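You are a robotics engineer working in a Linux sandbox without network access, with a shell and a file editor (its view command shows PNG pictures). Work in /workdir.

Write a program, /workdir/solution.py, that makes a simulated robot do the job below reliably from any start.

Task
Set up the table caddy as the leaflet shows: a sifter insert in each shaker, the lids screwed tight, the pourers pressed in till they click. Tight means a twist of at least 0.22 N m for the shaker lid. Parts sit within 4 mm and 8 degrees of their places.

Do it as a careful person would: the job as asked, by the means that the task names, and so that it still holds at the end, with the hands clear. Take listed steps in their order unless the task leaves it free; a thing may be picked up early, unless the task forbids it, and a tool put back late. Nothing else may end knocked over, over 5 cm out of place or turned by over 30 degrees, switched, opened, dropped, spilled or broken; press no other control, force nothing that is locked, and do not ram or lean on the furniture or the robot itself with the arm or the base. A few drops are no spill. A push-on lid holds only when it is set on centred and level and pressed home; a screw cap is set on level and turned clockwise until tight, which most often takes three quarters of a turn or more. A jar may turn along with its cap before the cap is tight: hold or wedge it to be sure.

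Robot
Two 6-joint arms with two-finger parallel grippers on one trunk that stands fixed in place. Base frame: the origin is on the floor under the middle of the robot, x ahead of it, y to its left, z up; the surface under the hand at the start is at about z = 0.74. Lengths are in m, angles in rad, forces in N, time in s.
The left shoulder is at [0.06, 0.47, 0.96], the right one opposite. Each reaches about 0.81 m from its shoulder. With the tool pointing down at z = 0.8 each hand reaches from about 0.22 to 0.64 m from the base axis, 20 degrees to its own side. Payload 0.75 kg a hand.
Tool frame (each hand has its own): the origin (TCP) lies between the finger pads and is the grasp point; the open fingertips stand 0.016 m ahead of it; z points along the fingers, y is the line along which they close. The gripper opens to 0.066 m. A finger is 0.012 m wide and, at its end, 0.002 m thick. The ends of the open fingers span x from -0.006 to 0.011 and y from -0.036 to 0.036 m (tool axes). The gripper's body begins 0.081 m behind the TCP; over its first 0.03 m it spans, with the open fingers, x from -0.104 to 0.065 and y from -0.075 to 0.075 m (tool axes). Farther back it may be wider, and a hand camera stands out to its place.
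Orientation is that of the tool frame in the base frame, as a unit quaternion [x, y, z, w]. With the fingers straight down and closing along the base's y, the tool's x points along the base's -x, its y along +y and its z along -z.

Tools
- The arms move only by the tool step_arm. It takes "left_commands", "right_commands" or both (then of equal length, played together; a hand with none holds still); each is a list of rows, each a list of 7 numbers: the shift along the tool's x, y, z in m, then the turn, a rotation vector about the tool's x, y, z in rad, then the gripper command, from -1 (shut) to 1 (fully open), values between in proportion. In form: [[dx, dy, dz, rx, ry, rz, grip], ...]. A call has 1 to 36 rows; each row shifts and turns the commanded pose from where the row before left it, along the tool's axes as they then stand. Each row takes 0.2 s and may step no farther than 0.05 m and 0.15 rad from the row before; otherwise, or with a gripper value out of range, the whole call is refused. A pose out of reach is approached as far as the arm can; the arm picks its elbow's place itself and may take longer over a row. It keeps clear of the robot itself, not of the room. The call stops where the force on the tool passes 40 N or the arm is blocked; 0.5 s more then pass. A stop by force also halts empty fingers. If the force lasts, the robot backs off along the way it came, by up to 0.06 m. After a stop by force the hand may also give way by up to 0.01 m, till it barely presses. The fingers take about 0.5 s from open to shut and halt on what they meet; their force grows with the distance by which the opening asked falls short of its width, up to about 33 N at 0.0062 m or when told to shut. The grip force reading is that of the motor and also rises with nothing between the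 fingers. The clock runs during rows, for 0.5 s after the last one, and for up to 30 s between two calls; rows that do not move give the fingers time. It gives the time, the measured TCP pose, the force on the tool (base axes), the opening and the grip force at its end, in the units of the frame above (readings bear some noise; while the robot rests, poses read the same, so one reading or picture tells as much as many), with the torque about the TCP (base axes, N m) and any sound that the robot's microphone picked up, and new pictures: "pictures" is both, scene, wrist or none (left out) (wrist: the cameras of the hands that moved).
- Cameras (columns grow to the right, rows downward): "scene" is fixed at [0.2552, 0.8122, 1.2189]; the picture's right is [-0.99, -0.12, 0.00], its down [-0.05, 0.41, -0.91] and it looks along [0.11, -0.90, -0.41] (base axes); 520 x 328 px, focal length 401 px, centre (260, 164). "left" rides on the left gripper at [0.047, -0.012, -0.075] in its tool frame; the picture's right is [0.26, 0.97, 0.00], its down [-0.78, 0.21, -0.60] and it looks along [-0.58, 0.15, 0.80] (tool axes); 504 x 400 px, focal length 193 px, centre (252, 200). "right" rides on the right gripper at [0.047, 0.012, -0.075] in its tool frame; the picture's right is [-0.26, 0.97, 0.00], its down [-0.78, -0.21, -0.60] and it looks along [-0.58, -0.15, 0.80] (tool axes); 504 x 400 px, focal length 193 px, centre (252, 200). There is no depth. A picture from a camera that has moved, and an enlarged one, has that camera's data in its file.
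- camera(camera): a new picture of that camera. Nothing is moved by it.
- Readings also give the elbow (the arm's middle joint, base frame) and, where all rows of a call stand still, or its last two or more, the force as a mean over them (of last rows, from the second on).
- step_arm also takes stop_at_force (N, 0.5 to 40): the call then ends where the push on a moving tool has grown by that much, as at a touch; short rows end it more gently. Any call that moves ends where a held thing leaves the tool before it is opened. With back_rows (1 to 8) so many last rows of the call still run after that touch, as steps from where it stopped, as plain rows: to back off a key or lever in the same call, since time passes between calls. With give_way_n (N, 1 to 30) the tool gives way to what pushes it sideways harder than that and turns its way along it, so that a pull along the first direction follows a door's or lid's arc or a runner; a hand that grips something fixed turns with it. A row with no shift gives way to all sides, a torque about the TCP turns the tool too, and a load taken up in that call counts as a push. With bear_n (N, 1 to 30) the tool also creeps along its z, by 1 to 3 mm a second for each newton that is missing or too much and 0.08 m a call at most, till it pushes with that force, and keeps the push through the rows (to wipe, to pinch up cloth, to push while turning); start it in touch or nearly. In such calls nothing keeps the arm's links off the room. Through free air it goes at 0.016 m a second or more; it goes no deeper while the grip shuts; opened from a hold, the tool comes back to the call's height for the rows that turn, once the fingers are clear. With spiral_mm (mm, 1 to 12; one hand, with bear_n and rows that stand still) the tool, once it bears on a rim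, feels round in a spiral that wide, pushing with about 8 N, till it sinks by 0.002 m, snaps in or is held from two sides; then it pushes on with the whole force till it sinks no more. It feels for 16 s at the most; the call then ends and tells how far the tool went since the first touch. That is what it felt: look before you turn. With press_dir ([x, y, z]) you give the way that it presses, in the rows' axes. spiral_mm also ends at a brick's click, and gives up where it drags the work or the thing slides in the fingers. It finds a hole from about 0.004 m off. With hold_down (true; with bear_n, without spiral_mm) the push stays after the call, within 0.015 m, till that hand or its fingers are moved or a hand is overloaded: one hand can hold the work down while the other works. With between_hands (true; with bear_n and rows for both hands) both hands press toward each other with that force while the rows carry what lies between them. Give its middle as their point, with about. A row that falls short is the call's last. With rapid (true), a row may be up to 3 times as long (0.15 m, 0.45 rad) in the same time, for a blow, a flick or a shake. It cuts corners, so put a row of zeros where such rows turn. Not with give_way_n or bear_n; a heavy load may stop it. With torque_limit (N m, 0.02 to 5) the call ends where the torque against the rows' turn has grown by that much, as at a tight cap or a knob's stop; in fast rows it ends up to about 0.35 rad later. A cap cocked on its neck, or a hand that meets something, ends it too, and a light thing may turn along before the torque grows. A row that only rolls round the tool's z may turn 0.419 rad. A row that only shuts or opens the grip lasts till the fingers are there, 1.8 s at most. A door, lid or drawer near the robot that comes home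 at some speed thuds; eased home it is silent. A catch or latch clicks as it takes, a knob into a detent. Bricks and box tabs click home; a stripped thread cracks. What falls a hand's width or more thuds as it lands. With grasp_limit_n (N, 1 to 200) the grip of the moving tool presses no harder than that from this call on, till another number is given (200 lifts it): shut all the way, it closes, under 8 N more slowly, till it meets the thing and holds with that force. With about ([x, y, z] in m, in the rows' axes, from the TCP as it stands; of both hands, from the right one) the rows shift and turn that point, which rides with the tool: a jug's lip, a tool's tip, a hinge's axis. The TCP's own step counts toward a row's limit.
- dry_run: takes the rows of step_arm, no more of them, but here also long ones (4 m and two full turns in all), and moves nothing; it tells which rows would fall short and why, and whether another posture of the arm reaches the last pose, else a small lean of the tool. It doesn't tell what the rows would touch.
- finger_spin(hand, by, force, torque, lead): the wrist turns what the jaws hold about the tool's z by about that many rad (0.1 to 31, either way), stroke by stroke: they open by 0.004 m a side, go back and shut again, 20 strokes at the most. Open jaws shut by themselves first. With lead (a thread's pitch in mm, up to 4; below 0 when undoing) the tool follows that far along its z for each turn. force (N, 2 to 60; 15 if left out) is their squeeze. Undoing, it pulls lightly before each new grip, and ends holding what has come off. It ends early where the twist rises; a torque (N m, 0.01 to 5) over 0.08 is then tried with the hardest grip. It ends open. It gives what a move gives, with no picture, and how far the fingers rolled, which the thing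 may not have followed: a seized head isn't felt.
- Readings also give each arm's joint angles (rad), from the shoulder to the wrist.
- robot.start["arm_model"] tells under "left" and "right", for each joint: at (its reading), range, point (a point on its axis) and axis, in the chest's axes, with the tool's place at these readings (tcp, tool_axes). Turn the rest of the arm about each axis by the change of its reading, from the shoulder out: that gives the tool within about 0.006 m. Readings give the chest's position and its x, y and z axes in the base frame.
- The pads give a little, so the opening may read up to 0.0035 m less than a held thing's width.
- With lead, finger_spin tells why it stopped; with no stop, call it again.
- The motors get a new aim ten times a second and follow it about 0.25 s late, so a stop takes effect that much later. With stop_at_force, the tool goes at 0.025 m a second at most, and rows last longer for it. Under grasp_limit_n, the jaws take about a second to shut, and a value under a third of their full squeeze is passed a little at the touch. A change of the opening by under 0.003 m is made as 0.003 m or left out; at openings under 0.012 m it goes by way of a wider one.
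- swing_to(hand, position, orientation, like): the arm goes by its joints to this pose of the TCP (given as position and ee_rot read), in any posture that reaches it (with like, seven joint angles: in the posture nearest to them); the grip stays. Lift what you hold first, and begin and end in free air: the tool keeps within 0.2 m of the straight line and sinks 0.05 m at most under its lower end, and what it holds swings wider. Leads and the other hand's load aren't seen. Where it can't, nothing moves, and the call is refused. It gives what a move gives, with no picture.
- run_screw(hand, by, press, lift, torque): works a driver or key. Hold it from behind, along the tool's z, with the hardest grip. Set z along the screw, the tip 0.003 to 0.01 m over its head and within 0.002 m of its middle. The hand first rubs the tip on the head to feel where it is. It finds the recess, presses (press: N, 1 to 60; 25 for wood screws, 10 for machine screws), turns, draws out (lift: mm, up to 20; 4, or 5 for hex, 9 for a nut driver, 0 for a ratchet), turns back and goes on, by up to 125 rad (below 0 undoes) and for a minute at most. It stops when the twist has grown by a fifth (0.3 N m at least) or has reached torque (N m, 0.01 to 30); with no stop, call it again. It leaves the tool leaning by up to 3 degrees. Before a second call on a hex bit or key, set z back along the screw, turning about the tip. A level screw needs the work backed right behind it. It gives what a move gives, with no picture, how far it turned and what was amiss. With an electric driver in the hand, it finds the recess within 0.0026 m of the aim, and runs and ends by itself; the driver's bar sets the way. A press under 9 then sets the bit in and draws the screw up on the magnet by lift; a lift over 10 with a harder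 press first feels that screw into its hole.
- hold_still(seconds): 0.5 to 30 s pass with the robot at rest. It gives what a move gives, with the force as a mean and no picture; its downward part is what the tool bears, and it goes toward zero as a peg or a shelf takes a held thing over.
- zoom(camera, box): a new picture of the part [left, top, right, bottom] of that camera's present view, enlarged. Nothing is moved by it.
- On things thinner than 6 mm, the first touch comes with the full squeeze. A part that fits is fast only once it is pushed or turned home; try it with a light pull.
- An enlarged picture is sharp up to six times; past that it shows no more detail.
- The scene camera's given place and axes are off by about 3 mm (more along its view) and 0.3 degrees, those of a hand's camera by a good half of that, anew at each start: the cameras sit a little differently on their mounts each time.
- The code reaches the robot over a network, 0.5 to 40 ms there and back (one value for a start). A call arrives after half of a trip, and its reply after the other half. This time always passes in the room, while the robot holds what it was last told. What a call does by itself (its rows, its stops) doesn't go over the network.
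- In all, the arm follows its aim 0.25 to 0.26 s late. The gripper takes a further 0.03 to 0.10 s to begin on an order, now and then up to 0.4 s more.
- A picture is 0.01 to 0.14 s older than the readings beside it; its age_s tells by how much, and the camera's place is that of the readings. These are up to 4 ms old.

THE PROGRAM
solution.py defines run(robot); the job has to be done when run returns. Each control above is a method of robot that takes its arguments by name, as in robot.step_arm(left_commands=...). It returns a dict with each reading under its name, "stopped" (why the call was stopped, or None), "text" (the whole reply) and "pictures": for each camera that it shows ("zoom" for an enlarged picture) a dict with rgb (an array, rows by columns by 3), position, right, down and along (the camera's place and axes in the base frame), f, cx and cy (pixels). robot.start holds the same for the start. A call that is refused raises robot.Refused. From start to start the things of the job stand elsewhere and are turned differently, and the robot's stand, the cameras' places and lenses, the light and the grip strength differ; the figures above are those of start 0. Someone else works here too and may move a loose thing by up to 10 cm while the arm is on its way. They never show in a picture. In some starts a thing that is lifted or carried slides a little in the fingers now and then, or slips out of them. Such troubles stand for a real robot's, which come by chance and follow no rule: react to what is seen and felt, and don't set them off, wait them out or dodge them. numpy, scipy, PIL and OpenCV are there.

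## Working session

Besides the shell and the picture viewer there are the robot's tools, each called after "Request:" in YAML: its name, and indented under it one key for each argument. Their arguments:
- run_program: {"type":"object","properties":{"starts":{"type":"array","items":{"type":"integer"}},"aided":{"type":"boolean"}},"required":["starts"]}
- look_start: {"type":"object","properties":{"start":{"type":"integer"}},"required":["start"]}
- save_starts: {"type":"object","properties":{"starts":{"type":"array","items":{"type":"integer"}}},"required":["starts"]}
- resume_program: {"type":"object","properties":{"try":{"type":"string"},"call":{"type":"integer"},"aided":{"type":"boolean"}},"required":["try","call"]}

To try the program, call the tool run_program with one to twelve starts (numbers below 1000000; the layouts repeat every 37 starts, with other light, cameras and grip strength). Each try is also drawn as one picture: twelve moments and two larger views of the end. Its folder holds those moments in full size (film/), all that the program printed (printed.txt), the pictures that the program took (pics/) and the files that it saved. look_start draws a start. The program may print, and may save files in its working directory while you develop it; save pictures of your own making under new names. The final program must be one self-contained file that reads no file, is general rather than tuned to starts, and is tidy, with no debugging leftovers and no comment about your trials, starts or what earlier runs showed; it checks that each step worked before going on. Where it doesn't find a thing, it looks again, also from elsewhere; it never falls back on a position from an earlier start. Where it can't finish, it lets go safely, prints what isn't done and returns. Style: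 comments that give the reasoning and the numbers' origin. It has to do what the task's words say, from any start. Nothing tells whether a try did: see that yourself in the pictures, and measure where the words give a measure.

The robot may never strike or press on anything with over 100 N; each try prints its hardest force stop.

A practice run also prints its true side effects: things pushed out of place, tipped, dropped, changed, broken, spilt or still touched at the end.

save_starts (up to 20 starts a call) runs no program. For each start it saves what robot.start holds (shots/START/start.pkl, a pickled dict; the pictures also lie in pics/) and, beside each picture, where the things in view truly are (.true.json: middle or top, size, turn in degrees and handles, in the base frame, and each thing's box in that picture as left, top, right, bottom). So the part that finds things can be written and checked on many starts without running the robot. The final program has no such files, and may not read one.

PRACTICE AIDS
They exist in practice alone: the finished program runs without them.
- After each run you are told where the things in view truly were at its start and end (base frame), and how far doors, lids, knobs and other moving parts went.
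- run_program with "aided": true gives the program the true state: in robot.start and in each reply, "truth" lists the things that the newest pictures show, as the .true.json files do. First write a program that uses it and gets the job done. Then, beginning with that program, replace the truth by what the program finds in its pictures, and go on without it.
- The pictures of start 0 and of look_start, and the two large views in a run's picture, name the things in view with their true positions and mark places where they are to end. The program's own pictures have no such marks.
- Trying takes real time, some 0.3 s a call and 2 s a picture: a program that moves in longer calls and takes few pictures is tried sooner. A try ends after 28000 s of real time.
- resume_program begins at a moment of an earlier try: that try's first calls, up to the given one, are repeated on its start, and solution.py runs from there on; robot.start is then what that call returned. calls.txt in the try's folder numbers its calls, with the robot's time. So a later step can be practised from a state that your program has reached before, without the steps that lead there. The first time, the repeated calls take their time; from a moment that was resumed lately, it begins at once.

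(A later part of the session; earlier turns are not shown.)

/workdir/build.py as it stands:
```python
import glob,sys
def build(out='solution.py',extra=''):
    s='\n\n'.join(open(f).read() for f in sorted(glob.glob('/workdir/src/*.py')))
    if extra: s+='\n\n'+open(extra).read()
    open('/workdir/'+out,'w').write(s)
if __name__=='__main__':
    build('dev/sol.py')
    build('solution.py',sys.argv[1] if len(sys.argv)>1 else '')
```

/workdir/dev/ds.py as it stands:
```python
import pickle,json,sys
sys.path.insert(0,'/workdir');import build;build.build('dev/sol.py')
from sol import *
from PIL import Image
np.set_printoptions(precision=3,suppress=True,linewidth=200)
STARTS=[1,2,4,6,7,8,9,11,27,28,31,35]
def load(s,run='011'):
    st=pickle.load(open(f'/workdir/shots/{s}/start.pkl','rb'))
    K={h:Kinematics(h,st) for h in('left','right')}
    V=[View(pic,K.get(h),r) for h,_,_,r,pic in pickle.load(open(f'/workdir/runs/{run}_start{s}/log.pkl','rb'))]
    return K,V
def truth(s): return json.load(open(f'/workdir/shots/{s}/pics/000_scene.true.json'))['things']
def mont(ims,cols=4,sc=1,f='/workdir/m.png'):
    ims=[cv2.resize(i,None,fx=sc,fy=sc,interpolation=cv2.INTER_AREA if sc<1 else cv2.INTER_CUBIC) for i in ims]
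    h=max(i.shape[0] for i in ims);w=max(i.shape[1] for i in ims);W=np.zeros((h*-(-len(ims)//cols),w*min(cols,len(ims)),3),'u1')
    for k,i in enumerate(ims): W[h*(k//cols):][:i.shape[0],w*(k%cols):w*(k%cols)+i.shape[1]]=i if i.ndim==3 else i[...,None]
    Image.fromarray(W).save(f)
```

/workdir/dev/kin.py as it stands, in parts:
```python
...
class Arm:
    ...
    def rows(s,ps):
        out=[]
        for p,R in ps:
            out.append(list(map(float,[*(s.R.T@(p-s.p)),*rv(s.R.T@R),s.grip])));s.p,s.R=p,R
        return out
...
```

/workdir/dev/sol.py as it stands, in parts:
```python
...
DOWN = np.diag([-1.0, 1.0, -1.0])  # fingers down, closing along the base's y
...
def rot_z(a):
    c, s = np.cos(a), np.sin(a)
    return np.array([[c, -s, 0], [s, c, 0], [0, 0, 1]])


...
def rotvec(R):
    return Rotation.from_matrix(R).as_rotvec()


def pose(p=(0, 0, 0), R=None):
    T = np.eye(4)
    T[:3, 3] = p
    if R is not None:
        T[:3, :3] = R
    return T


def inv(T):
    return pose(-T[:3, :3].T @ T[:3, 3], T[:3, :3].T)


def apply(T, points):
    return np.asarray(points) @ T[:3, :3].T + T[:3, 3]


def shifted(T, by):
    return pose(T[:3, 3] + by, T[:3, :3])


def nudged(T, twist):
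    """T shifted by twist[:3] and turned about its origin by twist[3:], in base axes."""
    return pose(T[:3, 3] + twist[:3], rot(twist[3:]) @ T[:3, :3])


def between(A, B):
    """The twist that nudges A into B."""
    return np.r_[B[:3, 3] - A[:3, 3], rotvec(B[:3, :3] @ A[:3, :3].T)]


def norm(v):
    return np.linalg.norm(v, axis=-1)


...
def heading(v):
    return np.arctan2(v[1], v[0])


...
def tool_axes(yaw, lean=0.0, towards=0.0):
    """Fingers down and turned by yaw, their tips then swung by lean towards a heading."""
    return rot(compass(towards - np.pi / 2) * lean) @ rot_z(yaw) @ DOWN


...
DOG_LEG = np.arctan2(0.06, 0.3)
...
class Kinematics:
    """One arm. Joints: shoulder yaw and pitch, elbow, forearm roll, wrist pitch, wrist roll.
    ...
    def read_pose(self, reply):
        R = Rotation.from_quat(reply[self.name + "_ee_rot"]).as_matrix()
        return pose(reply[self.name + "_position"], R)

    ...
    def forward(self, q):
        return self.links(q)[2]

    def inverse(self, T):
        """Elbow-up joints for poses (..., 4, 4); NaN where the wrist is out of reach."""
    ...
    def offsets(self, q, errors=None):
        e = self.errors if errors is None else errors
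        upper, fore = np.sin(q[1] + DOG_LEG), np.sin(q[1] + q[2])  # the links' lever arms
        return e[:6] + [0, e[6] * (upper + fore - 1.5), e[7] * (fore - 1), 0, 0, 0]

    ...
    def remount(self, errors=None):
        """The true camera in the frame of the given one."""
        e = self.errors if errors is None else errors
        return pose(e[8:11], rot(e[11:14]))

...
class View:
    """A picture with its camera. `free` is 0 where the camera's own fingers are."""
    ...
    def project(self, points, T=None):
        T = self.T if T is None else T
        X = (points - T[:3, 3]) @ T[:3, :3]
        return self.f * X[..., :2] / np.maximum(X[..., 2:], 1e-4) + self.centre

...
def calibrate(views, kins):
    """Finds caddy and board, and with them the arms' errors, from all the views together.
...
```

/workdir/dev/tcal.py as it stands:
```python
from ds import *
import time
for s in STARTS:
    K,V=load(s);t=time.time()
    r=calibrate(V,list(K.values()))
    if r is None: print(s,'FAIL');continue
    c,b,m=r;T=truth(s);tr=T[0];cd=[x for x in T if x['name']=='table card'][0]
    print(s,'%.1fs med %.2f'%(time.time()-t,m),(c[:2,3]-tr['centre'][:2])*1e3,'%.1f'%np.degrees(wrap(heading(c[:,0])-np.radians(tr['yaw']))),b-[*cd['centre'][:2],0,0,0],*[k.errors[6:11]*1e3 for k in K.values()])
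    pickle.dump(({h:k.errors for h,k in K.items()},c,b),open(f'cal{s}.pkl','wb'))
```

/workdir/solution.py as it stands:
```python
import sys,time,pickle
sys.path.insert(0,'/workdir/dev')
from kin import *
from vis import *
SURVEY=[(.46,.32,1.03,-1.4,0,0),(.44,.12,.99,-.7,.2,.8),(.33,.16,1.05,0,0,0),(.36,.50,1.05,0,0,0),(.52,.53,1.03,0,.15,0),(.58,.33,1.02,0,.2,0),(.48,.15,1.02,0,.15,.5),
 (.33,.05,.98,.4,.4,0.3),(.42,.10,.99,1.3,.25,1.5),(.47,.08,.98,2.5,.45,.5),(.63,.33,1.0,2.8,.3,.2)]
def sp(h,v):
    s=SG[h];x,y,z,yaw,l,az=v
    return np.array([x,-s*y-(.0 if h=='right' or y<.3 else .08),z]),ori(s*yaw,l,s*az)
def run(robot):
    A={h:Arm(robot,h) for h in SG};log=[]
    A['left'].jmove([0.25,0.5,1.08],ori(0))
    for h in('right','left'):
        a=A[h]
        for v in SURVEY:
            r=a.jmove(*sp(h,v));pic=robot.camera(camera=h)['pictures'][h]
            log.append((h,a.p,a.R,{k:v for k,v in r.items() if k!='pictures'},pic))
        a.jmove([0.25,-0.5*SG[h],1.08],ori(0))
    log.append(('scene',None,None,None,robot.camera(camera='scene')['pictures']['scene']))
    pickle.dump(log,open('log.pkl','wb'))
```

```bash
cd /workdir && sed -i 's/< 0.27\]/< 0.35]/' src/40_calibration.py && cd dev && cat > t1.py <<'E'
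from ds import *
D=[]
for s in STARTS:
    st=pickle.load(open(f'/workdir/shots/{s}/start.pkl','rb'))
    K={h:Kinematics(h,st) for h in('left','right')}
    L=pickle.load(open(f'/workdir/runs/011_start{s}/log.pkl','rb'))
    for h in K:
        k=K[h];prev=None;rows=[]
        for hh,p,R,r,pic in L:
            if hh!=h: continue
            qc=k.inverse(pose(p,R));q=k.inverse(k.read_pose(r))
            if prev is not None: rows.append((qc-q,q-prev,q))
            prev=q
        lag,dq,q=map(np.array,zip(*rows));out=[]
        for j in range(6):
            ok=abs(dq[:,j])>.04
            A=np.c_[np.ones(ok.sum()),np.sign(dq[ok,j])];x=np.linalg.lstsq(A,lag[ok,j],rcond=None)[0]
            out.append('%5.1f %4.1f(%3.1f)'%(*x*1e3,np.std(A@x-lag[ok,j])*1e3))
        print(s,h[0],' | '.join(out));D.append((lag,dq,q))
print({k:v for k,v in r.items() if 'left' in k})
lag,dq,q=map(np.vstack,zip(*D))
for j in (1,2,4):
    ok=abs(dq[:,j])>.04;up,fo=np.sin(q[:,1]+DOG_LEG),np.sin(q[:,1]+q[:,2]);ha=np.sin(q[:,1]+q[:,2]+q[:,4]*np.cos(q[:,3]));sg=np.sign(dq[:,j])
    A=np.c_[up*0+1,up,fo,ha,sg,sg*up,sg*fo][ok];x=np.linalg.lstsq(A,lag[ok,j],rcond=None)[0];print(j,x*1e3,np.std(A@x-lag[ok,j])*1e3)
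E
python3 t1.py; python3 tcal.py | tail -3
```

```text
1 l  -2.1 -1.9(3.3) | -13.8 11.7(7.9) |   6.9  4.3(10.9) |   4.8  2.9(2.4) |  -5.5  1.8(6.6) |  -3.5  2.4(3.0)
1 r   6.1 -4.1(5.1) |  -5.9  9.7(3.8) |  -0.6  6.5(7.7) |  -8.7  4.0(6.5) |  -2.4  3.2(5.1) |   6.2  2.0(7.1)
2 l  -1.5 -2.6(2.8) |  -5.6  8.9(6.0) |  -1.9  4.5(8.1) |   5.7  4.6(2.5) |  -1.0  3.9(5.3) |  -1.7  1.0(5.1)
2 r   6.1 -2.9(2.9) |  -5.5  8.3(3.5) |  -5.2  4.6(2.8) |  -8.4  2.6(4.7) |   2.1  4.2(4.9) |   3.8  3.1(3.9)
4 l  -3.6 -2.3(2.7) |  -5.3 11.7(3.7) |  -7.0  9.9(5.7) |  10.4  3.8(3.0) |   1.9  5.2(3.4) |  -2.3  3.9(3.7)
4 r   2.0 -2.4(3.0) |  -4.6 12.1(4.6) |  -3.2  9.6(8.2) |  -3.8  4.9(5.8) |  -0.2  1.8(5.3) |   2.1  2.5(4.6)
6 l  -2.4 -3.5(4.7) |  -8.7 11.8(5.4) |   3.8  6.4(8.8) |   4.0  3.1(6.1) |  -5.9  2.3(4.8) |   0.3  2.4(4.3)
6 r   1.8 -4.3(3.3) |  -5.9 11.8(5.8) |  -1.8 10.8(10.2) |  -1.9  2.0(7.3) |  -0.5  2.5(9.3) |   1.0  0.8(4.8)
7 l  -1.5 -3.3(4.0) |  -4.9 10.9(4.0) |  -8.6  9.6(10.5) |   2.3  1.9(5.4) |   3.8  6.5(7.5) |   0.6 -0.7(3.2)
7 r   1.9 -2.1(3.3) |  -5.4  9.7(4.8) |  -2.2  4.1(4.7) |  -4.5  2.8(5.7) |  -4.4  5.4(5.6) |  -1.2  2.4(2.6)
8 l  -1.7 -3.3(4.3) |  -7.7 10.6(8.1) |   2.0  5.9(19.5) |   3.8  3.2(4.3) |  -1.7 -0.7(11.0) |   0.2  1.8(5.5)
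8 r   2.9 -3.4(3.8) |  -7.1 10.2(6.4) |   1.4  5.7(10.2) |  -1.4  4.3(6.0) |  -4.9  4.4(9.0) |   2.6  3.6(5.0)
9 l  -2.9 -2.1(2.0) |  -8.9  9.4(6.2) |   1.7  5.2(9.5) |  10.3  3.7(5.3) |  -5.1  2.5(4.8) |  -1.9  4.1(2.7)
9 r   2.3 -2.1(3.2) |  -8.4 10.5(2.8) |  -0.2  8.2(3.3) |  -3.6  4.7(3.6) |  -1.4  3.1(3.2) |   0.5  2.0(3.8)
11 l  -4.1 -2.7(3.2) |  -4.9  9.0(7.7) |  -0.7  5.9(13.7) |   4.2  1.3(5.0) |  -3.3  3.5(8.9) |  -1.6  2.0(5.0)
11 r   2.1 -2.3(2.2) | -11.6  8.3(4.3) |   3.4  1.5(9.3) |  -6.3  3.2(5.6) |  -4.5  0.5(8.3) |   3.2  5.1(4.3)
27 l  -2.7 -2.0(3.6) | -11.9  7.4(12.4) |  10.1 -1.5(23.3) |   7.4  3.0(3.2) |  -8.6 -0.3(15.0) |  -1.3  3.9(3.7)
27 r   3.4 -4.2(3.0) |  -8.5  9.7(6.4) |   0.4  7.5(7.1) |  -6.3  4.6(4.2) |  -3.9  2.3(4.3) |   0.6  1.7(3.3)
28 l  -2.1 -2.0(3.7) |  -0.5 12.0(3.2) | -11.9 12.7(8.8) |   9.5  3.2(6.0) |   3.9  4.3(6.7) |   0.0  1.7(5.8)
28 r   0.7 -2.2(3.4) |  -9.7  8.3(5.4) |   4.5 -0.1(9.8) |   1.4  2.6(6.9) |  -5.9  0.0(8.0) |  -1.2  2.8(3.0)
31 l  -1.5 -2.0(4.6) | -10.7  6.2(24.1) |   9.7 -0.4(45.1) |   7.7  3.1(6.7) |  -5.7 -2.4(20.7) |   0.7  3.9(3.1)
31 r  -1.0 -3.3(4.0) |  -7.4  8.6(8.2) |  -3.6  0.4(11.4) |   0.7  3.8(5.6) |  -4.2  0.5(6.5) |  -2.5  3.7(4.1)
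35 l  -3.7 -1.0(2.1) |  -4.8 10.8(7.6) |  -9.4  9.0(15.5) |   8.4  5.3(5.9) |   2.5  2.7(11.3) |  -1.1  6.5(4.0)
35 r   4.5 -3.1(4.0) |  -8.6  9.0(8.4) |   2.3  4.9(12.9) |  -4.6  2.0(6.9) |  -7.2  2.5(5.9) |   2.8  3.0(7.8)
28 6.9s med 0.21 [-0.057  0.341] -0.1 [-0.007  0.329  1.569  0.88   0.319] [-7.686 -4.527  0.983  1.204  0.514] [ 1.712 -8.219  0.611 -0.432 -4.138]
31 6.4s med 0.21 [ 3.605 -2.561] -0.6 [-0.004  0.326  1.561  0.881  0.319] [ -1.112 -20.91    0.814   1.881  -0.851] [-3.357  6.917 -1.531 -0.395 -0.163]
35 7.4s med 0.19 [4.061 4.252] 0.6 [-0.003  0.333  1.582  0.879  0.319] [0.724 4.683 0.679 4.696 3.052] [ 4.53   5.018 -0.983  0.26   2.455]Traceback (most recent call last):
  File "/workdir/dev/t1.py", line 20, in <module>
    print({k:v for k,v in r.items() if 'left' in k})
                          ^^^^^^^
AttributeError: 'NoneType' object has no attribute 'items'
```

```bash
cd /workdir && cat > dev/x_fric.py <<'E'
import pickle
def run(robot):
    np.set_printoptions(precision=1,suppress=True,linewidth=200)
    log=[]
    for h in ('left','right'):
        k=Kinematics(h,robot.start);s=-k.side
        for T in (pose([.40,s*.25,.95],tool_axes(0)),pose([.50,s*.06,.95],tool_axes(-s*1.2,.5,-s*1.0))):
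            r=robot.swing_to(hand=h,position=T[:3,3].tolist(),orientation=Rotation.from_matrix(T[:3,:3]).as_quat().tolist())
            q0=k.inverse(T);cur=T
            log.append((h,q0,k.inverse(k.read_pose(r)),r[h+'_ft_force'],r[h+'_torque']))
            for d in [-.03,0,0,.002,.004,.006,.002,-.002,-.006,-.010,-.014,-.018,-.022,-.026,-.03,-.026,-.022,-.018,-.014,-.01,-.006,-.002,.002]:
                N=k.forward(q0+d);D=inv(cur)@N;cur=N
                r=robot.step_arm(**{h+'_commands':[[*map(float,D[:3,3]),*map(float,rotvec(D[:3,:3])),1.]]},pictures='none')
                log.append((h,q0+d,k.inverse(k.read_pose(r)),r[h+'_ft_force'],r[h+'_torque']))
        robot.swing_to(hand=h,position=[.25,s*.5,1.08],orientation=[0,1,0,0])
    print(r['text'][:900]);print(r['right_ee_rot'],r['right_position'],r['right_joint angles'])
    pickle.dump(log,open('log.pkl','wb'))
E
python3 build.py dev/x_fric.py
```

```text
(no output)
```

Request:
run_program:
  starts: [0,5]

```text
start 0: the program ran to its end; ended at 78 s after 98 calls; force stops 0; side effects: none; picture: runs/012_start0/film.png
truly, at the start (base frame, m): wooden caddy block middle [0.475, -0.07, 0.768], turned -90.0 degrees; chilli flakes shaker middle [0.545, 0.257, 0.793], turned -90.0 degrees; sifter insert middle [0.465, 0.257, 0.76], turned -90.0 degrees; oregano shaker middle [0.545, 0.121, 0.793], turned -90.0 degrees; sifter insert middle [0.481, 0.107, 0.76], turned 2.0 degrees; hard cheese shaker middle [0.369, 0.124, 0.793], turned -110.0 degrees; sifter insert middle [0.309, 0.238, 0.76], turned 98.0 degrees; salt shaker middle [0.469, 0.314, 0.793], turned 168.0 degrees; sifter insert middle [0.604, 0.26, 0.76], turned 99.0 degrees; olive oil cruet middle [0.603, -0.369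, 0.815], turned 180.0 degrees; chilli oil cruet middle [0.56, -0.596, 0.762], turned -91.0 degrees; vinegar cruet middle [0.553, -0.289, 0.815], turned 76.0 degrees; toothpick pot middle [0.508, -0.273, 0.787], turned -31.0 degrees; table card middle [0.453, -0.4, 0.808], turned -90.0 degrees; shaker lid middle [0.296, 0.118, 0.764], turned -103.0 degrees; shaker lid middle [0.276, -0.026, 0.76], turned 131.0 degrees
truly, at the end (base frame, m): wooden caddy block middle [0.475, -0.07, 0.768], turned -90.0 degrees; chilli flakes shaker middle [0.545, 0.257, 0.793], turned -90.0 degrees; sifter insert middle [0.465, 0.257, 0.76], turned -90.0 degrees; oregano shaker middle [0.545, 0.121, 0.793], turned -90.0 degrees; sifter insert middle [0.481, 0.107, 0.76], turned 2.0 degrees; hard cheese shaker middle [0.369, 0.124, 0.793], turned -110.0 degrees; sifter insert middle [0.309, 0.238, 0.76], turned 98.0 degrees; salt shaker middle [0.469, 0.314, 0.793], turned 168.0 degrees; sifter insert middle [0.604, 0.26, 0.76], turned 99.0 degrees; olive oil cruet middle [0.603, -0.369, 0.815], turned 180.0 degrees; chilli oil cruet middle [0.56, -0.596, 0.762], turned -91.0 degrees; vinegar cruet middle [0.553, -0.289, 0.815], turned 76.0 degrees; toothpick pot middle [0.508, -0.273, 0.787], turned -31.0 degrees; table card middle [0.453, -0.4, 0.808], turned -90.0 degrees; shaker lid middle [0.296, 0.118, 0.764], turned -103.0 degrees; shaker lid middle [0.276, -0.026, 0.76], turned 131.0 degrees
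time: 76.0
left_position: [0.25, 0.4996, 1.0767]
left_ee_rot: [0.003, 1.0, 0.0, -0.007]
left_ft_force: [1.7, 0.0, 0.2]
left_torque: [0.0, -0.04, -0.01]
left_finger_gap: 0.0659
left_finger_force: 0.1
left_joint angles: [-0.152, -0.543, 0.0, 2.018, -0.002, 1.681, -0.159]
left_elbow: [-0.0429, 0.4539, 1.248]
right_position: [0.4986, -0.0615, 0.941]
right_ee_rot: [-0.548, 0.802, 0.096, 0.218]
right_ft_force: [-2.5, -1.6, 2.0]
right_torque: [-0.01, -0.1, 0.0]
right_finger_gap: 0.0659
right_finger_force: 0.1
right_joint angles: [0.703, 0.592, 0.0, 1.173, 0.176, 0.925, -0.569]
right_elbow: [0.225, -0.33, 1.1759]
right joints allow a turn about the tool's z of: [3.491, -2.443]
chest position: [-0.0001, -0.0001, 0.9602]
chest axes: [[1.0, 0.0, 0.0], [0.0, 1.0, 0.0], [0.0, 0.0, 1.0]]
[-0.548, 0.802, 0.096, 0.218] [0.4986, -0.0615, 0.941] [0.703, 0.592, 0.0, 1.173, 0.176, 0.925, -0.569]

start 5: the program ran to its end; ended at 77 s after 98 calls; force stops 0; side effects: none; picture: runs/012_start5/film.png
truly, at the start (base frame, m): wooden caddy block middle [0.475, -0.12, 0.768], turned -90.0 degrees; chilli flakes shaker middle [0.545, 0.207, 0.793], turned -90.0 degrees; sifter insert middle [0.397, 0.196, 0.76], turned -77.0 degrees; oregano shaker middle [0.533, 0.068, 0.793], turned 95.0 degrees; sifter insert middle [0.465, 0.071, 0.76], turned -90.0 degrees; hard cheese shaker middle [0.545, 0.275, 0.793], turned -90.0 degrees; sifter insert middle [0.363, 0.272, 0.76], turned 127.0 degrees; salt shaker middle [0.57, 0.141, 0.793], turned 177.0 degrees; sifter insert middle [0.465, 0.139, 0.76], turned -90.0 degrees; olive oil cruet middle [0.298, -0.383, 0.815], turned -46.0 degrees; chilli oil cruet middle [0.589, -0.546, 0.815], turned 162.0 degrees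; vinegar cruet middle [0.288, -0.504, 0.815], turned 82.0 degrees; toothpick pot middle [0.321, -0.304, 0.785], turned -113.0 degrees; table card middle [0.453, -0.45, 0.808], turned -90.0 degrees; shaker lid middle [0.32, 0.023, 0.764], turned -127.0 degrees; shaker lid middle [0.277, -0.063, 0.761], turned 166.0 degrees
truly, at the end (base frame, m): wooden caddy block middle [0.475, -0.12, 0.768], turned -90.0 degrees; chilli flakes shaker middle [0.545, 0.207, 0.793], turned -90.0 degrees; sifter insert middle [0.397, 0.196, 0.76], turned -77.0 degrees; oregano shaker middle [0.533, 0.068, 0.793], turned 95.0 degrees; sifter insert middle [0.465, 0.071, 0.76], turned -90.0 degrees; hard cheese shaker middle [0.545, 0.275, 0.793], turned -90.0 degrees; sifter insert middle [0.363, 0.272, 0.76], turned 127.0 degrees; salt shaker middle [0.57, 0.141, 0.793], turned 177.0 degrees; sifter insert middle [0.465, 0.139, 0.76], turned -90.0 degrees; olive oil cruet middle [0.298, -0.383, 0.815], turned -46.0 degrees; chilli oil cruet middle [0.589, -0.546, 0.815], turned 162.0 degrees; vinegar cruet middle [0.288, -0.504, 0.815], turned 82.0 degrees; toothpick pot middle [0.321, -0.304, 0.785], turned -113.0 degrees; table card middle [0.453, -0.45, 0.808], turned -90.0 degrees; shaker lid middle [0.32, 0.023, 0.764], turned -127.0 degrees; shaker lid middle [0.277, -0.063, 0.761], turned 166.0 degrees
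time: 74.5
left_position: [0.2497, 0.4997, 1.0768]
left_ee_rot: [0.002, 1.0, -0.001, -0.007]
left_ft_force: [2.0, -0.2, -1.0]
left_torque: [-0.01, -0.09, -0.02]
left_finger_gap: 0.0661
left_finger_force: 0.0
left_joint angles: [-0.155, -0.541, 0.0, 2.016, -0.002, 1.682, -0.161]
left_elbow: [-0.0419, 0.454, 1.2479]
right_position: [0.4988, -0.0606, 0.9422]
right_ee_rot: [-0.549, 0.8, 0.095, 0.221]
right_ft_force: [-0.2, 0.3, 2.5]
right_torque: [0.02, -0.21, -0.02]
right_finger_gap: 0.0661
right_finger_force: 0.1
right_joint angles: [0.705, 0.588, 0.0, 1.176, 0.175, 0.918, -0.572]
right_elbow: [0.2239, -0.3299, 1.1772]
right joints allow a turn about the tool's z of: [3.491, -2.443]
chest position: [0.0001, 0.0001, 0.96]
chest axes: [[1.0, 0.0, 0.0], [0.0, 1.0, 0.0], [0.0, 0.0, 1.0]]
[-0.549, 0.8, 0.095, 0.221] [0.4988, -0.0606, 0.9422] [0.705, 0.588, 0.0, 1.176, 0.175, 0.918, -0.572]
```

```bash
cd /workdir && cat > dev/t1.py <<'E'
import pickle,numpy as np
np.set_printoptions(precision=1,suppress=True,linewidth=220)
for s in (0,5):
    L=pickle.load(open(f'/workdir/runs/012_start{s}/log.pkl','rb'))
    for b in ((0,3) if s==0 else (1,)):
        B=L[b*24:b*24+24];q0=B[0][1]
        print(s,B[0][0])
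        for h,qc,q,f,t in B: print('%5.0f'%((qc-q0)[0]*1e3),' '.join('%6.1f'%x for x in (q-q0)*1e3),'  F',*['%5.1f'%x for x in f],' T',*['%5.2f'%x for x in t])
E
python3 dev/t1.py
```

```text
0 left
    0   -1.6   28.8   -1.2    2.7    5.1   -8.4   F  11.0  -6.6   0.0  T  0.09  0.19  0.04
  -30  -29.4   -3.5  -15.9  -24.5  -20.8  -25.9   F   1.2  -1.7  -3.7  T  0.25  0.19 -0.08
    0    0.5   -0.3   -2.0   -4.7    1.8    1.9   F   0.5   0.1   3.6  T -0.21 -0.21  0.03
    0   -0.1   -0.5   -0.0   -2.9    1.1    0.8   F   0.2   0.0   2.6  T -0.22 -0.21  0.03
    2   -1.0    4.3    3.4    3.6    1.7    1.9   F  -1.9   0.2   1.6  T -0.21 -0.17  0.02
    4    2.6    6.4    5.0    3.2    2.4    3.6   F  -1.6  -0.4   1.6  T -0.13 -0.13  0.06
    6    6.7    9.1    6.5    1.6    4.4    8.2   F   0.3  -0.7   3.8  T  0.03  0.05 -0.01
    2    6.6    9.0    7.0    1.6    3.9    8.1   F  -2.1   1.2   1.3  T  0.08  0.03 -0.04
   -2   -0.8    9.5    6.6    2.6    2.2    0.4   F  -3.3   3.0  -0.1  T  0.16  0.15 -0.09
   -6   -6.3    9.7    4.2   -3.4   -1.6   -3.2   F  -0.2   0.7  -0.5  T  0.13  0.25 -0.05
  -10  -11.0    9.0   -0.5   -4.7   -1.8  -13.6   F  -2.8   1.4  -2.9  T  0.07 -0.01 -0.05
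  -14  -10.8   10.1   -7.7  -14.0   -4.1  -14.4   F  -3.4   1.1  -2.9  T  0.11  0.06 -0.02
  -18  -14.5    8.5   -6.1  -17.5  -13.6  -15.0   F   1.5  -0.5  -3.1  T  0.20  0.21 -0.02
  -22  -21.9    7.4  -12.1  -17.4  -13.8  -22.5   F   0.5   0.1  -4.5  T  0.16  0.12 -0.07
  -26  -24.6    0.2  -11.8  -21.2  -26.2  -21.9   F   3.5  -2.1  -3.3  T  0.23  0.15 -0.06
  -30  -31.6    0.0  -17.4  -23.0  -24.7  -36.5   F   0.9  -0.5  -4.6  T  0.08  0.02 -0.01
  -26  -30.9   -3.1  -17.7  -24.1  -26.8  -35.4   F   4.5  -2.6  -2.0  T  0.06 -0.06 -0.01
  -22  -25.7   -3.5  -16.5  -21.7  -28.0  -23.0   F   3.0  -2.4  -1.5  T -0.23 -0.20  0.04
  -18  -24.2   -2.0  -19.4  -16.5  -16.0  -23.2   F   2.9  -2.5  -0.3  T -0.19 -0.17  0.01
  -14  -18.0   -2.4  -16.0  -14.4  -14.9  -19.6   F   3.1  -2.1   0.7  T -0.21 -0.20  0.07
  -10  -11.3   -2.5  -10.8  -14.0   -9.9  -13.1   F   0.4  -1.4   1.8  T -0.16 -0.22 -0.03
   -6   -8.4   -1.4   -6.3   -7.6   -6.7  -14.1   F  -0.1   0.4   3.6  T -0.15 -0.08  0.06
   -2   -4.6    1.8   -2.9   -4.1   -3.8   -3.3   F  -0.6  -1.2   1.9  T -0.23 -0.19  0.05
    2   -1.7    6.7    1.1    3.0   -1.1   -2.6   F  -0.8   0.4   2.3  T -0.13 -0.15  0.06
0 right
    0   -0.9    7.3   12.8   -5.3    8.7    3.0   F  -9.9  -8.7  -0.8  T -0.27  0.13  0.08
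  -30  -32.0    7.1  -23.1  -28.3  -14.2  -29.0   F   2.4   1.4  -3.8  T -0.10  0.32  0.05
    0   -1.8    6.4    0.2   -2.2    2.4   -6.9   F   1.1   1.5   2.4  T -0.01 -0.23  0.01
    0   -1.9    6.3    2.6   -1.8    2.2   -7.3   F   0.4   0.1   3.4  T -0.03 -0.09  0.03
    2   -1.5    6.8    5.3   -2.4    2.2    4.6   F  -1.5  -2.1   3.0  T  0.10 -0.13 -0.03
    4   -0.9    7.2    7.6    3.4    1.4   -0.5   F   0.0  -0.3   3.1  T  0.06 -0.26  0.01
    6   -0.6    9.2   10.3    6.1    4.7   -0.2   F   0.7   1.1   3.4  T -0.19 -0.01  0.06
    2   -0.7    9.1   11.3    4.7    4.1   -2.6   F  -4.1  -4.2   1.0  T  0.06  0.08  0.01
   -2   -0.1    9.8    6.7   -2.8    4.2   -1.5   F -11.6  -8.3  -1.6  T  0.21 -0.12 -0.04
   -6   -2.2    9.5    4.0   -3.7    3.7   -5.9   F  -5.3  -4.2  -0.9  T -0.11  0.26  0.03
  -10   -5.1    9.4    3.7  -10.2   -5.3   -5.0   F  -2.5  -1.7  -1.5  T -0.05  0.23  0.02
  -14   -8.4    8.9   -7.8  -18.7   -4.5   -8.0   F  -6.1  -4.8  -3.1  T  0.27 -0.14 -0.06
  -18  -17.4   10.2  -10.8  -14.1  -11.1  -26.2   F   3.0   2.8  -1.4  T -0.25  0.12  0.06
  -22  -19.1    9.8  -10.5  -16.0  -16.9  -26.0   F   1.8   1.7  -2.3  T -0.06  0.17  0.01
  -26  -20.7    8.8  -13.7  -27.2  -20.1  -25.6   F  -0.2   0.4  -4.1  T -0.01  0.16 -0.05
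  -30  -28.7    9.1  -18.3  -27.1  -21.4  -27.2   F   4.4   3.0  -3.8  T -0.16  0.21  0.04
  -26  -28.9    9.1  -19.2  -28.6  -24.2  -29.8   F   5.0   3.9  -3.4  T  0.03 -0.19  0.00
  -22  -26.3    7.8  -18.0  -23.7  -20.8  -26.2   F   3.7   2.6  -1.1  T  0.05 -0.25  0.02
  -18  -18.1    9.4  -16.9  -23.8  -16.7  -16.6   F   9.3   5.8  -0.9  T  0.14 -0.06 -0.05
  -14  -16.0    7.0  -12.4  -21.6  -13.4   -9.5   F   1.6   1.3  -0.7  T  0.02 -0.22  0.01
  -10  -11.0    8.4  -12.0  -18.8  -10.0   -7.2   F   5.6   4.7   3.3  T -0.09 -0.07  0.04
   -6   -8.7    7.6    1.3   -7.3  -11.1   -6.7   F   5.1   3.3   2.7  T -0.13 -0.05  0.04
   -2   -4.1    7.3    2.7   -7.6   -4.9   -0.4   F  -2.6  -1.6   1.2  T  0.12 -0.28 -0.01
    2   -1.0   11.3    4.8    1.7    4.4   -1.4   F  -2.5  -1.6   2.0  T -0.01 -0.10  0.00
5 left
    0    0.3    2.9   22.4    3.7    1.0   -6.4   F -10.2   7.5  -0.6  T  0.24  0.19 -0.05
  -30  -31.5    4.6  -14.0  -25.8  -24.7  -27.3   F   1.1  -1.6  -4.3  T  0.22  0.04 -0.01
    0    1.1    5.8    0.2   -2.1   -2.2   -0.7   F  -0.9   0.5   2.4  T -0.27 -0.14  0.09
    0    1.7    6.9    1.5    0.0   -0.2   -2.2   F  -0.5  -0.7   2.0  T -0.26 -0.14  0.08
    2    1.6    7.1    9.5   -0.0    0.0    2.9   F   1.8  -1.2   2.6  T  0.22  0.24 -0.06
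    4    4.2    9.0    9.7   -2.5    3.1    9.8   F   1.1  -1.5   4.3  T  0.14 -0.03 -0.03
    6    3.7   13.2   11.7    8.3    5.7    8.3   F  -3.0   2.7   2.0  T -0.20 -0.12  0.07
    2    4.1   13.1   13.2    7.4    3.7    1.9   F  -1.2   1.7   1.3  T  0.26  0.17 -0.08
   -2    1.3   14.5   10.9    4.5    1.7   -1.2   F  -6.6   6.0  -2.7  T  0.09 -0.07 -0.01
   -6   -3.1   13.4    8.0   -2.3   -1.9   -3.2   F  -5.2   4.9  -2.5  T -0.01 -0.17 -0.01
  -10   -6.8   14.0    3.3  -11.9   -7.3   -3.1   F   2.9  -2.4  -2.1  T  0.19  0.15 -0.09
  -14  -11.0   13.8   -3.2  -12.9   -7.8   -9.1   F   1.5  -0.1  -1.8  T  0.14  0.17 -0.02
  -18  -16.1   13.6   -3.6  -15.1  -14.4  -11.5   F   3.4  -2.5  -3.2  T  0.28  0.16 -0.10
  -22  -21.3   12.8   -8.8  -13.4  -18.0  -18.0   F   4.6  -3.5  -4.0  T  0.27  0.15 -0.10
  -26  -23.1   12.7  -12.1  -20.6  -18.8  -29.0   F   3.3  -2.9  -5.2  T  0.31  0.14 -0.07
  -30  -27.9    8.8  -16.7  -26.2  -24.3  -31.0   F   2.4  -3.0  -5.1  T  0.25  0.15 -0.10
  -26  -27.7    5.9  -15.5  -21.8  -26.1  -29.7   F   8.7  -8.3  -2.3  T  0.00  0.11  0.00
  -22  -21.9    6.3  -17.1  -23.7  -17.0  -20.8   F   1.2  -1.6  -1.2  T -0.18 -0.19  0.06
  -18  -21.6    4.9  -10.4  -16.3  -19.3  -18.3   F   2.2  -2.6  -1.1  T -0.09 -0.12  0.02
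  -14  -16.2    4.3   -7.7  -16.9  -18.1  -13.7   F   4.7  -5.2   0.8  T -0.17 -0.05  0.02
  -10  -11.6    4.3   -4.3  -12.8  -13.7  -10.5   F   3.1  -4.1   1.6  T -0.15 -0.12  0.05
   -6   -8.0    5.3   -1.6   -9.6  -10.2   -3.8   F   1.7  -1.3   1.4  T -0.23 -0.14  0.07
   -2   -4.7    5.9   -0.8   -2.1   -2.3   -3.7   F   0.7  -0.8   2.7  T -0.22 -0.09  0.04
    2    1.5    8.3    7.5    0.2   -3.1    2.9   F  -2.5   1.6   2.6  T -0.16 -0.15  0.04
```

```bash
cd /workdir && cat > src/25_arm.py <<'E'
# ---------------------------------------------------------------- moving an arm
FULL_GAP = 0.066
# A soft joint rests BIAS short of its aim from gravity, and BAND more from friction in the
# way that it last moved (rad, found by stepping each joint to and fro).
BIAS = np.array([0.0, -0.017, -0.006, 0.0, -0.002, 0.0])
BAND = np.array([0.002, 0.012, 0.005, 0.003, 0.003, 0.002])


class Stopped(Exception):
    """A move ended early: it met something, or the held thing left the fingers."""


class Arm(Kinematics):
    """Moves one arm to true poses. It keeps track of the commanded pose, `aim`."""

    def __init__(self, robot, name):
        super().__init__(name, robot.start)
        self.robot = robot
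        self.reply = robot.start
        self.aim = self.read_pose(self.reply)
        self.target = self.joints  # where the joints are meant to be
        self.bias, self.way = BIAS.copy(), np.zeros(6)
        self.opening = FULL_GAP

    @property
    def joints(self):
        return self.inverse(self.read_pose(self.reply))

    @property
    def pose(self):
        return self.true_pose(self.joints)

    @property
    def gap(self):
        return self.reply[self.name + "_finger_gap"]

    def true_pose(self, q):
        return self.forward(q + self.offsets(q))

    def joints_for(self, T):
        q = self.inverse(T)
        return q - self.offsets(q - self.errors[:6])

    def rows_to(self, T):
        """Rows from the aim to T, split to keep within 0.05 m and 0.15 rad each."""
        start, twist = self.aim, between(self.aim, T)
        count = int(max(norm(twist[:3]) / 0.049, norm(twist[3:]) / 0.149)) + 1
        rows = []
        for k in range(1, count + 1):
            goal = nudged(start, twist * k / count)
            step = inv(self.aim) @ goal
            rows.append([*step[:3, 3].tolist(), *rotvec(step[:3, :3]).tolist(),
                         2 * float(self.opening) / FULL_GAP - 1])
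            self.aim = goal
        return rows

    def send(self, rows, **options):
        for k in range(0, len(rows), 36):
            self.reply = self.robot.step_arm(**{self.name + "_commands": rows[k:k + 36]},
                                             pictures="none", **options)
            if self.reply["stopped"]:
                self.take_over()
                raise Stopped(self.reply["stopped"])

    def take_over(self):
        """After a stop or one of the robot's own skills, it goes on from where the tool is."""
        self.target, self.way = self.joints, np.zeros(6)
        self.aim = self.forward(self.target)

    def follow(self, path, **options):
        """Goes through these joint places, leading each joint by its friction."""
        rows = []
        for q in path:
            moves = abs(q - self.target) > 0.0007
            self.way = np.where(moves, np.sign(q - self.target), self.way)
            self.target = q
            rows += self.rows_to(self.forward(q + self.bias + self.way * BAND))
        self.send(rows, **options)

    def line_path(self, start, T, step):
        twist = between(start, T)
        count = int(max(norm(twist[:3]) / step, norm(twist[3:]) / min(0.13, 8 * step))) + 1
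        return [self.joints_for(nudged(start, twist * k / count)) for k in range(1, count + 1)]

    def line(self, *poses, step=0.03, **options):
        """Straight lines through these true poses, `step` m in each 0.2 s."""
        path = []
        for start, T in zip((self.true_pose(self.target),) + poses, poses):
            path += self.line_path(start, T, step)
        self.follow(path, **options)

    def settle(self, T, tolerance=0.0006, tries=6, point=(0, 0, 0)):
        """In free air: takes what each joint still misses into its bias, till the tool is there.

        `point` is the place in the tool's frame that matters; its height matters less."""
        for _ in range(tries):
            miss = apply(T, point) - apply(self.pose, point)
            if norm(miss * [1, 1, 0.4]) < tolerance and norm(between(self.pose, T)[3:]) < 0.012:
                break
            goal, now = self.joints_for(T), self.joints
            self.bias = np.clip(self.bias + 0.7 * (self.target - now), BIAS - 0.03, BIAS + 0.03)
            self.follow([goal])

    def grip(self, opening, force=None):
        self.opening = float(np.clip(opening, 0, FULL_GAP))
        self.send(self.rows_to(self.aim), **({"grasp_limit_n": force} if force else {}))

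    def swing(self, T):
        """To a pose in free air, by the robot's own joint move, which also fixes the aim."""
        self.target, self.way = self.joints_for(T), np.zeros(6)
        self.aim = self.forward(self.target + self.bias)
        self.reply = self.robot.swing_to(hand=self.name, position=self.aim[:3, 3].tolist(),
                                         orientation=Rotation.from_matrix(self.aim[:3, :3]).as_quat().tolist())

    def travel(self, T):
        """Along a straight line in joint space."""
        start, goal = self.target, self.joints_for(T)
        probe = [self.forward(start + (goal - start) * k / 8) for k in range(9)]
        twists = np.array([between(a, b) for a, b in zip(probe, probe[1:])])
        count = int(8 * max(norm(twists[:, :3]).max() / 0.04, norm(twists[:, 3:]).max() / 0.135)) + 1
        self.follow([start + (goal - start) * k / count for k in range(1, count + 1)])

    def rest(self):
        """Lets the arm come to rest, since a picture is up to 0.14 s older than its readings."""
        self.reply = self.robot.hold_still(seconds=0.5)

    def look(self, point=None, radius=None):
        """A picture of this hand's camera; enlarged to a ball round a point if that is given."""
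        if point is None:
            return View(self.robot.camera(camera=self.name)["pictures"][self.name], self, self.reply)
        camera = self.pose @ self.mount @ self.remount()
        x, y, z = apply(inv(camera), point)
        lens = self.robot.start["pictures"][self.name]
        size = np.array(lens["rgb"].shape[1::-1])
        middle = lens["f"] * np.array([x, y]) / max(z, 0.02) + [lens["cx"], lens["cy"]]
        half = lens["f"] * radius * norm([x, y, z]) / max(z, 0.02) ** 2 * size / size[1]
        half = np.clip(half, size / 12, size / 2)  # six times is the most that shows more
        middle = np.clip(middle, half, size - half)
        box = np.round(np.r_[middle - half, middle + half]).astype(int).tolist()
        return View(self.robot.zoom(camera=self.name, box=box)["pictures"]["zoom"], self, self.reply)
E
cat > dev/x_cal.py <<'E'
import pickle,os,sys
np.set_printoptions(precision=4,suppress=True,linewidth=200)
SURVEY=[(.46,.32,1.03,-1.4,0,0),(.44,.12,.99,-.7,.2,.8),(.33,.16,1.05,0,0,0),(.36,.50,1.05,0,0,0),(.52,.53,1.03,0,.15,0),(.58,.33,1.02,0,.2,0),(.48,.15,1.02,0,.15,.5),(.33,.05,.98,.4,.4,.3),(.42,.10,.99,1.3,.25,1.5),(.47,.08,.98,2.5,.45,.5),(.63,.33,1.0,2.8,.3,.2)]
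def park(a): a.travel(pose([.25,-a.side*.5,1.08],DOWN))
def run(robot):
    A={h:Arm(robot,h) for h in('left','right')};V=[]
    for a in A.values(): a.swing(pose([.25,-a.side*.5,1.08],DOWN))
    for a in A.values():
        s=a.side
        for x,y,z,yaw,lean,az in SURVEY:
            if s<0 and y>=.3:y-=.08
            a.travel(pose([x,-s*y,z],tool_axes(s*yaw,lean,s*az)));a.rest();V.append(a.look())
        park(a)
    c,b,m=calibrate(V,list(A.values()))
    print(c[:2,3],heading(c[:,0]),b,m,[a.errors for a in A.values()])
    for a in A.values(): a.robot=None
    n=os.getcwd().split('start')[-1]
    pickle.dump(({h:{k:v for k,v in vars(a).items()} for h,a in A.items()},c,b),open(f'/workdir/dev/state{n}.pkl','wb'))
    robot.hold_still(seconds=.5)
E
python3 build.py dev/x_cal.py
```

```text
(no output)
```

Request:
run_program:
  starts: [5]
  aided: true

```text
start 5: the program ran to its end; ended at 87 s after 71 calls; force stops 0; side effects: none; picture: runs/013_start5/film.png
truly, at the start (base frame, m): wooden caddy block middle [0.475, -0.12, 0.768], turned -90.0 degrees; chilli flakes shaker middle [0.545, 0.207, 0.793], turned -90.0 degrees; sifter insert middle [0.397, 0.196, 0.76], turned -77.0 degrees; oregano shaker middle [0.533, 0.068, 0.793], turned 95.0 degrees; sifter insert middle [0.465, 0.071, 0.76], turned -90.0 degrees; hard cheese shaker middle [0.545, 0.275, 0.793], turned -90.0 degrees; sifter insert middle [0.363, 0.272, 0.76], turned 127.0 degrees; salt shaker middle [0.57, 0.141, 0.793], turned 177.0 degrees; sifter insert middle [0.465, 0.139, 0.76], turned -90.0 degrees; olive oil cruet middle [0.298, -0.383, 0.815], turned -46.0 degrees; chilli oil cruet middle [0.589, -0.546, 0.815], turned 162.0 degrees; vinegar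 cruet middle [0.288, -0.504, 0.815], turned 82.0 degrees; toothpick pot middle [0.321, -0.304, 0.785], turned -113.0 degrees; table card middle [0.453, -0.45, 0.808], turned -90.0 degrees; shaker lid middle [0.32, 0.023, 0.764], turned -127.0 degrees; shaker lid middle [0.277, -0.063, 0.761], turned 166.0 degrees
truly, at the end (base frame, m): wooden caddy block middle [0.475, -0.12, 0.768], turned -90.0 degrees; chilli flakes shaker middle [0.545, 0.207, 0.793], turned -90.0 degrees; sifter insert middle [0.397, 0.196, 0.76], turned -77.0 degrees; oregano shaker middle [0.533, 0.068, 0.793], turned 95.0 degrees; sifter insert middle [0.465, 0.071, 0.76], turned -90.0 degrees; hard cheese shaker middle [0.545, 0.275, 0.793], turned -90.0 degrees; sifter insert middle [0.363, 0.272, 0.76], turned 127.0 degrees; salt shaker middle [0.57, 0.141, 0.793], turned 177.0 degrees; sifter insert middle [0.465, 0.139, 0.76], turned -90.0 degrees; olive oil cruet middle [0.298, -0.383, 0.815], turned -46.0 degrees; chilli oil cruet middle [0.589, -0.546, 0.815], turned 162.0 degrees; vinegar cruet middle [0.288, -0.504, 0.815], turned 82.0 degrees; toothpick pot middle [0.321, -0.304, 0.785], turned -113.0 degrees; table card middle [0.453, -0.45, 0.808], turned -90.0 degrees; shaker lid middle [0.32, 0.023, 0.764], turned -127.0 degrees; shaker lid middle [0.277, -0.063, 0.761], turned 166.0 degrees
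[ 0.4717 -0.1223] -1.5752326683154687 [ 0.4421 -0.123   1.5672  0.8794  0.3189] 0.1850710266914352 [array([ 0.0049, -0.0036, -0.0033, -0.0262,  0.0247,  0.0213,  0.0006,  0.0071,  0.0016, -0.0014, -0.0012,  0.0009,  0.0017,  0.0013]), array([-0.0022,  0.0045, -0.0077, -0.0088,  0.0321, -0.04  , -0.0047, -0.0011, -0.0004,  0.0019, -0.0018,  0.0014,  0.0014,  0.0009])]
```

```bash
cd /workdir && cat > dev/h.py <<'E'
import pickle,os,sys
np.set_printoptions(precision=4,suppress=True,linewidth=200)
LOG=[]
def restore(robot,name):
    S,c,b=pickle.load(open(f'/workdir/dev/state{name}.pkl','rb'));A={}
    for h,d in S.items():
        a=Arm.__new__(Arm);a.__dict__.update(d);a.robot=robot;A[h]=a
    robot.start=pickle.load(open(f"/workdir/shots/{int(os.getcwd().split('start')[-1])%37}/start.pkl",'rb'))
    return A['left'],A['right'],c,b
def store(name,L,R,c,b):
    pickle.dump(({a.name:{k:v for k,v in vars(a).items() if k!='robot'} for a in (L,R)},c,b),open(f'/workdir/dev/state{name}.pkl','wb'))
    L.robot.hold_still(seconds=.5)
def park(a): a.travel(pose([.25,-a.side*.5,1.08],DOWN))
def snapv(a,tag,point=None,radius=None):
    a.rest();v=a.look(point,radius);LOG.append((tag,v.rgb,v.f,v.centre,v.T,a.pose,a.gap));pickle.dump(LOG,open('log.pkl','wb'));return v
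def scene(robot,tag,p,r=.08):
    v=View(robot.start['pictures']['scene']);uv=v.project(np.array(p));h=v.f*r/norm(v.eye-p)*np.array([520/328,1])
    uv=np.clip(uv,h,[520,328]-h)
    z=robot.zoom(camera='scene',box=np.r_[uv-h,uv+h].round().astype(int).tolist());v=View(z['pictures']['zoom']);LOG.append((tag,v.rgb,v.f,v.centre,v.T,None,None));pickle.dump(LOG,open('log.pkl','wb'))
    return z
def tru(a,name,near=None):
    for cam in (a.name,'scene'):
        t=a.robot.camera(camera=cam)['truth'];t=t['things'] if isinstance(t,dict) else t
        t=[x for x in t if name in x['name']]
        if near is not None: t=[x for x in t if norm(np.array(x['centre'])-near)<.05]
        if t: x=t[0];return np.array(x['centre']),x['yaw'],x['tilt']
def st(a,tag,T=None):
    r=a.reply;h=a.name
    e='' if T is None else 'err %s %s'%(np.round(between(T,a.pose)[:3]*1e3,1),np.round(np.degrees(between(T,a.pose)[3:]),1))
    snd=[l for l in r['text'].split('\n') if not l.startswith(('time','left','right','chest'))]
    print(tag,np.round(a.pose[:3,3],4),e,'F',r[h+'_ft_force'],'T',r[h+'_torque'],'g',r[h+'_finger_gap'],r[h+'_finger_force'],*snd)
E
cat > dev/x.py <<'E'
def run(robot):
    L,R,c,b=restore(robot,5);off=np.r_[c[:2,3]-[.475,-.12],0]
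    O=pose(np.array([.533,.068,.762-.008])+off,rot_z(np.radians(5)))
    G=pose([0,0,.052],tool_axes(-np.pi/2,.5,-np.pi/2))
    T=O@G;L.opening=.064
    L.travel(shifted(T,[0,0,.12]));st(L,'above',shifted(T,[0,0,.12]))
    L.line(shifted(T,[0,0,.05]));st(L,'a2',shifted(T,[0,0,.05]));snapv(L,'pre',T[:3,3],.06)
    L.line(T,step=.015);st(L,'at',T);L.settle(T);st(L,'settled',T);snapv(L,'at',T[:3,3],.06)
    L.grip(0);st(L,'grip',T);print(tru(L,'oregano'));G=inv(O)@L.pose
    L.line(shifted(T,[0,0,.06]),step=.015);st(L,'up',shifted(T,[0,0,.06]));print(tru(L,'oregano'));snapv(L,'up',T[:3,3]+[0,0,.05],.06)
    P=c@pose([-.035,-.042,0],rot_z(np.pi/2));T=P@G
    R.travel(pose([.30,-.22,.87],tool_axes(.7,.7,.7)))
    L.line(shifted(T,[0,0,.04]));st(L,'over',shifted(T,[0,0,.04]))
    U=shifted(T,[0,0,.006]);L.line(U,step=.01);st(L,'low',U);L.settle(U);st(L,'settled',U);print(tru(L,'oregano'),P[:3,3]-off)
    snapv(L,'low',P[:3,3]+[0,0,.02],.05);snapv(R,'lowR',P[:3,3]+[0,0,.04],.06);snapv(R,'gripper');scene(robot,'low',P[:3,3]+[0,0,.08],.13)
    store('5b',L,R,c,b);pickle.dump((G,P),open('/workdir/dev/tmp.pkl','wb'))
    for dz in (0,-.005,-.01,-.02,-.03):
        U=shifted(T,[0,0,dz]);L.line(U,step=.004);st(L,'dz%g'%dz,U)
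    print(tru(L,'oregano'));snapv(L,'in',P[:3,3]+[0,0,.02],.05)
E
cat > dev/show.py <<'E'
import sys,glob,pickle,cv2,numpy as np
from PIL import Image
d=sorted(glob.glob('/workdir/runs/*'))[-1] if len(sys.argv)<2 or sys.argv[1]=='-' else glob.glob('/workdir/runs/'+sys.argv[1]+'*')[0]
L=pickle.load(open(d+'/log.pkl','rb'));sel=sys.argv[2:];L=[l for l in L if not sel or l[0] in sel]
c=min(3,len(L)) if len(L)<=9 else 4;W=np.zeros((400*-(-len(L)//c),520*c,3),'u1')
for k,l in enumerate(L):
    im=l[1].copy();cv2.putText(im,str(l[0]),(4,16),0,.55,(255,0,255),1);W[400*(k//c):][:im.shape[0],520*(k%c):520*(k%c)+im.shape[1]]=im
Image.fromarray(W).save('/workdir/m.png')
E
cat > mk.sh <<'E'
cd /workdir; cat dev/h.py dev/x.py > dev/hx.py; python3 build.py dev/hx.py
E
sh mk.sh
```

```text
(no output)
```

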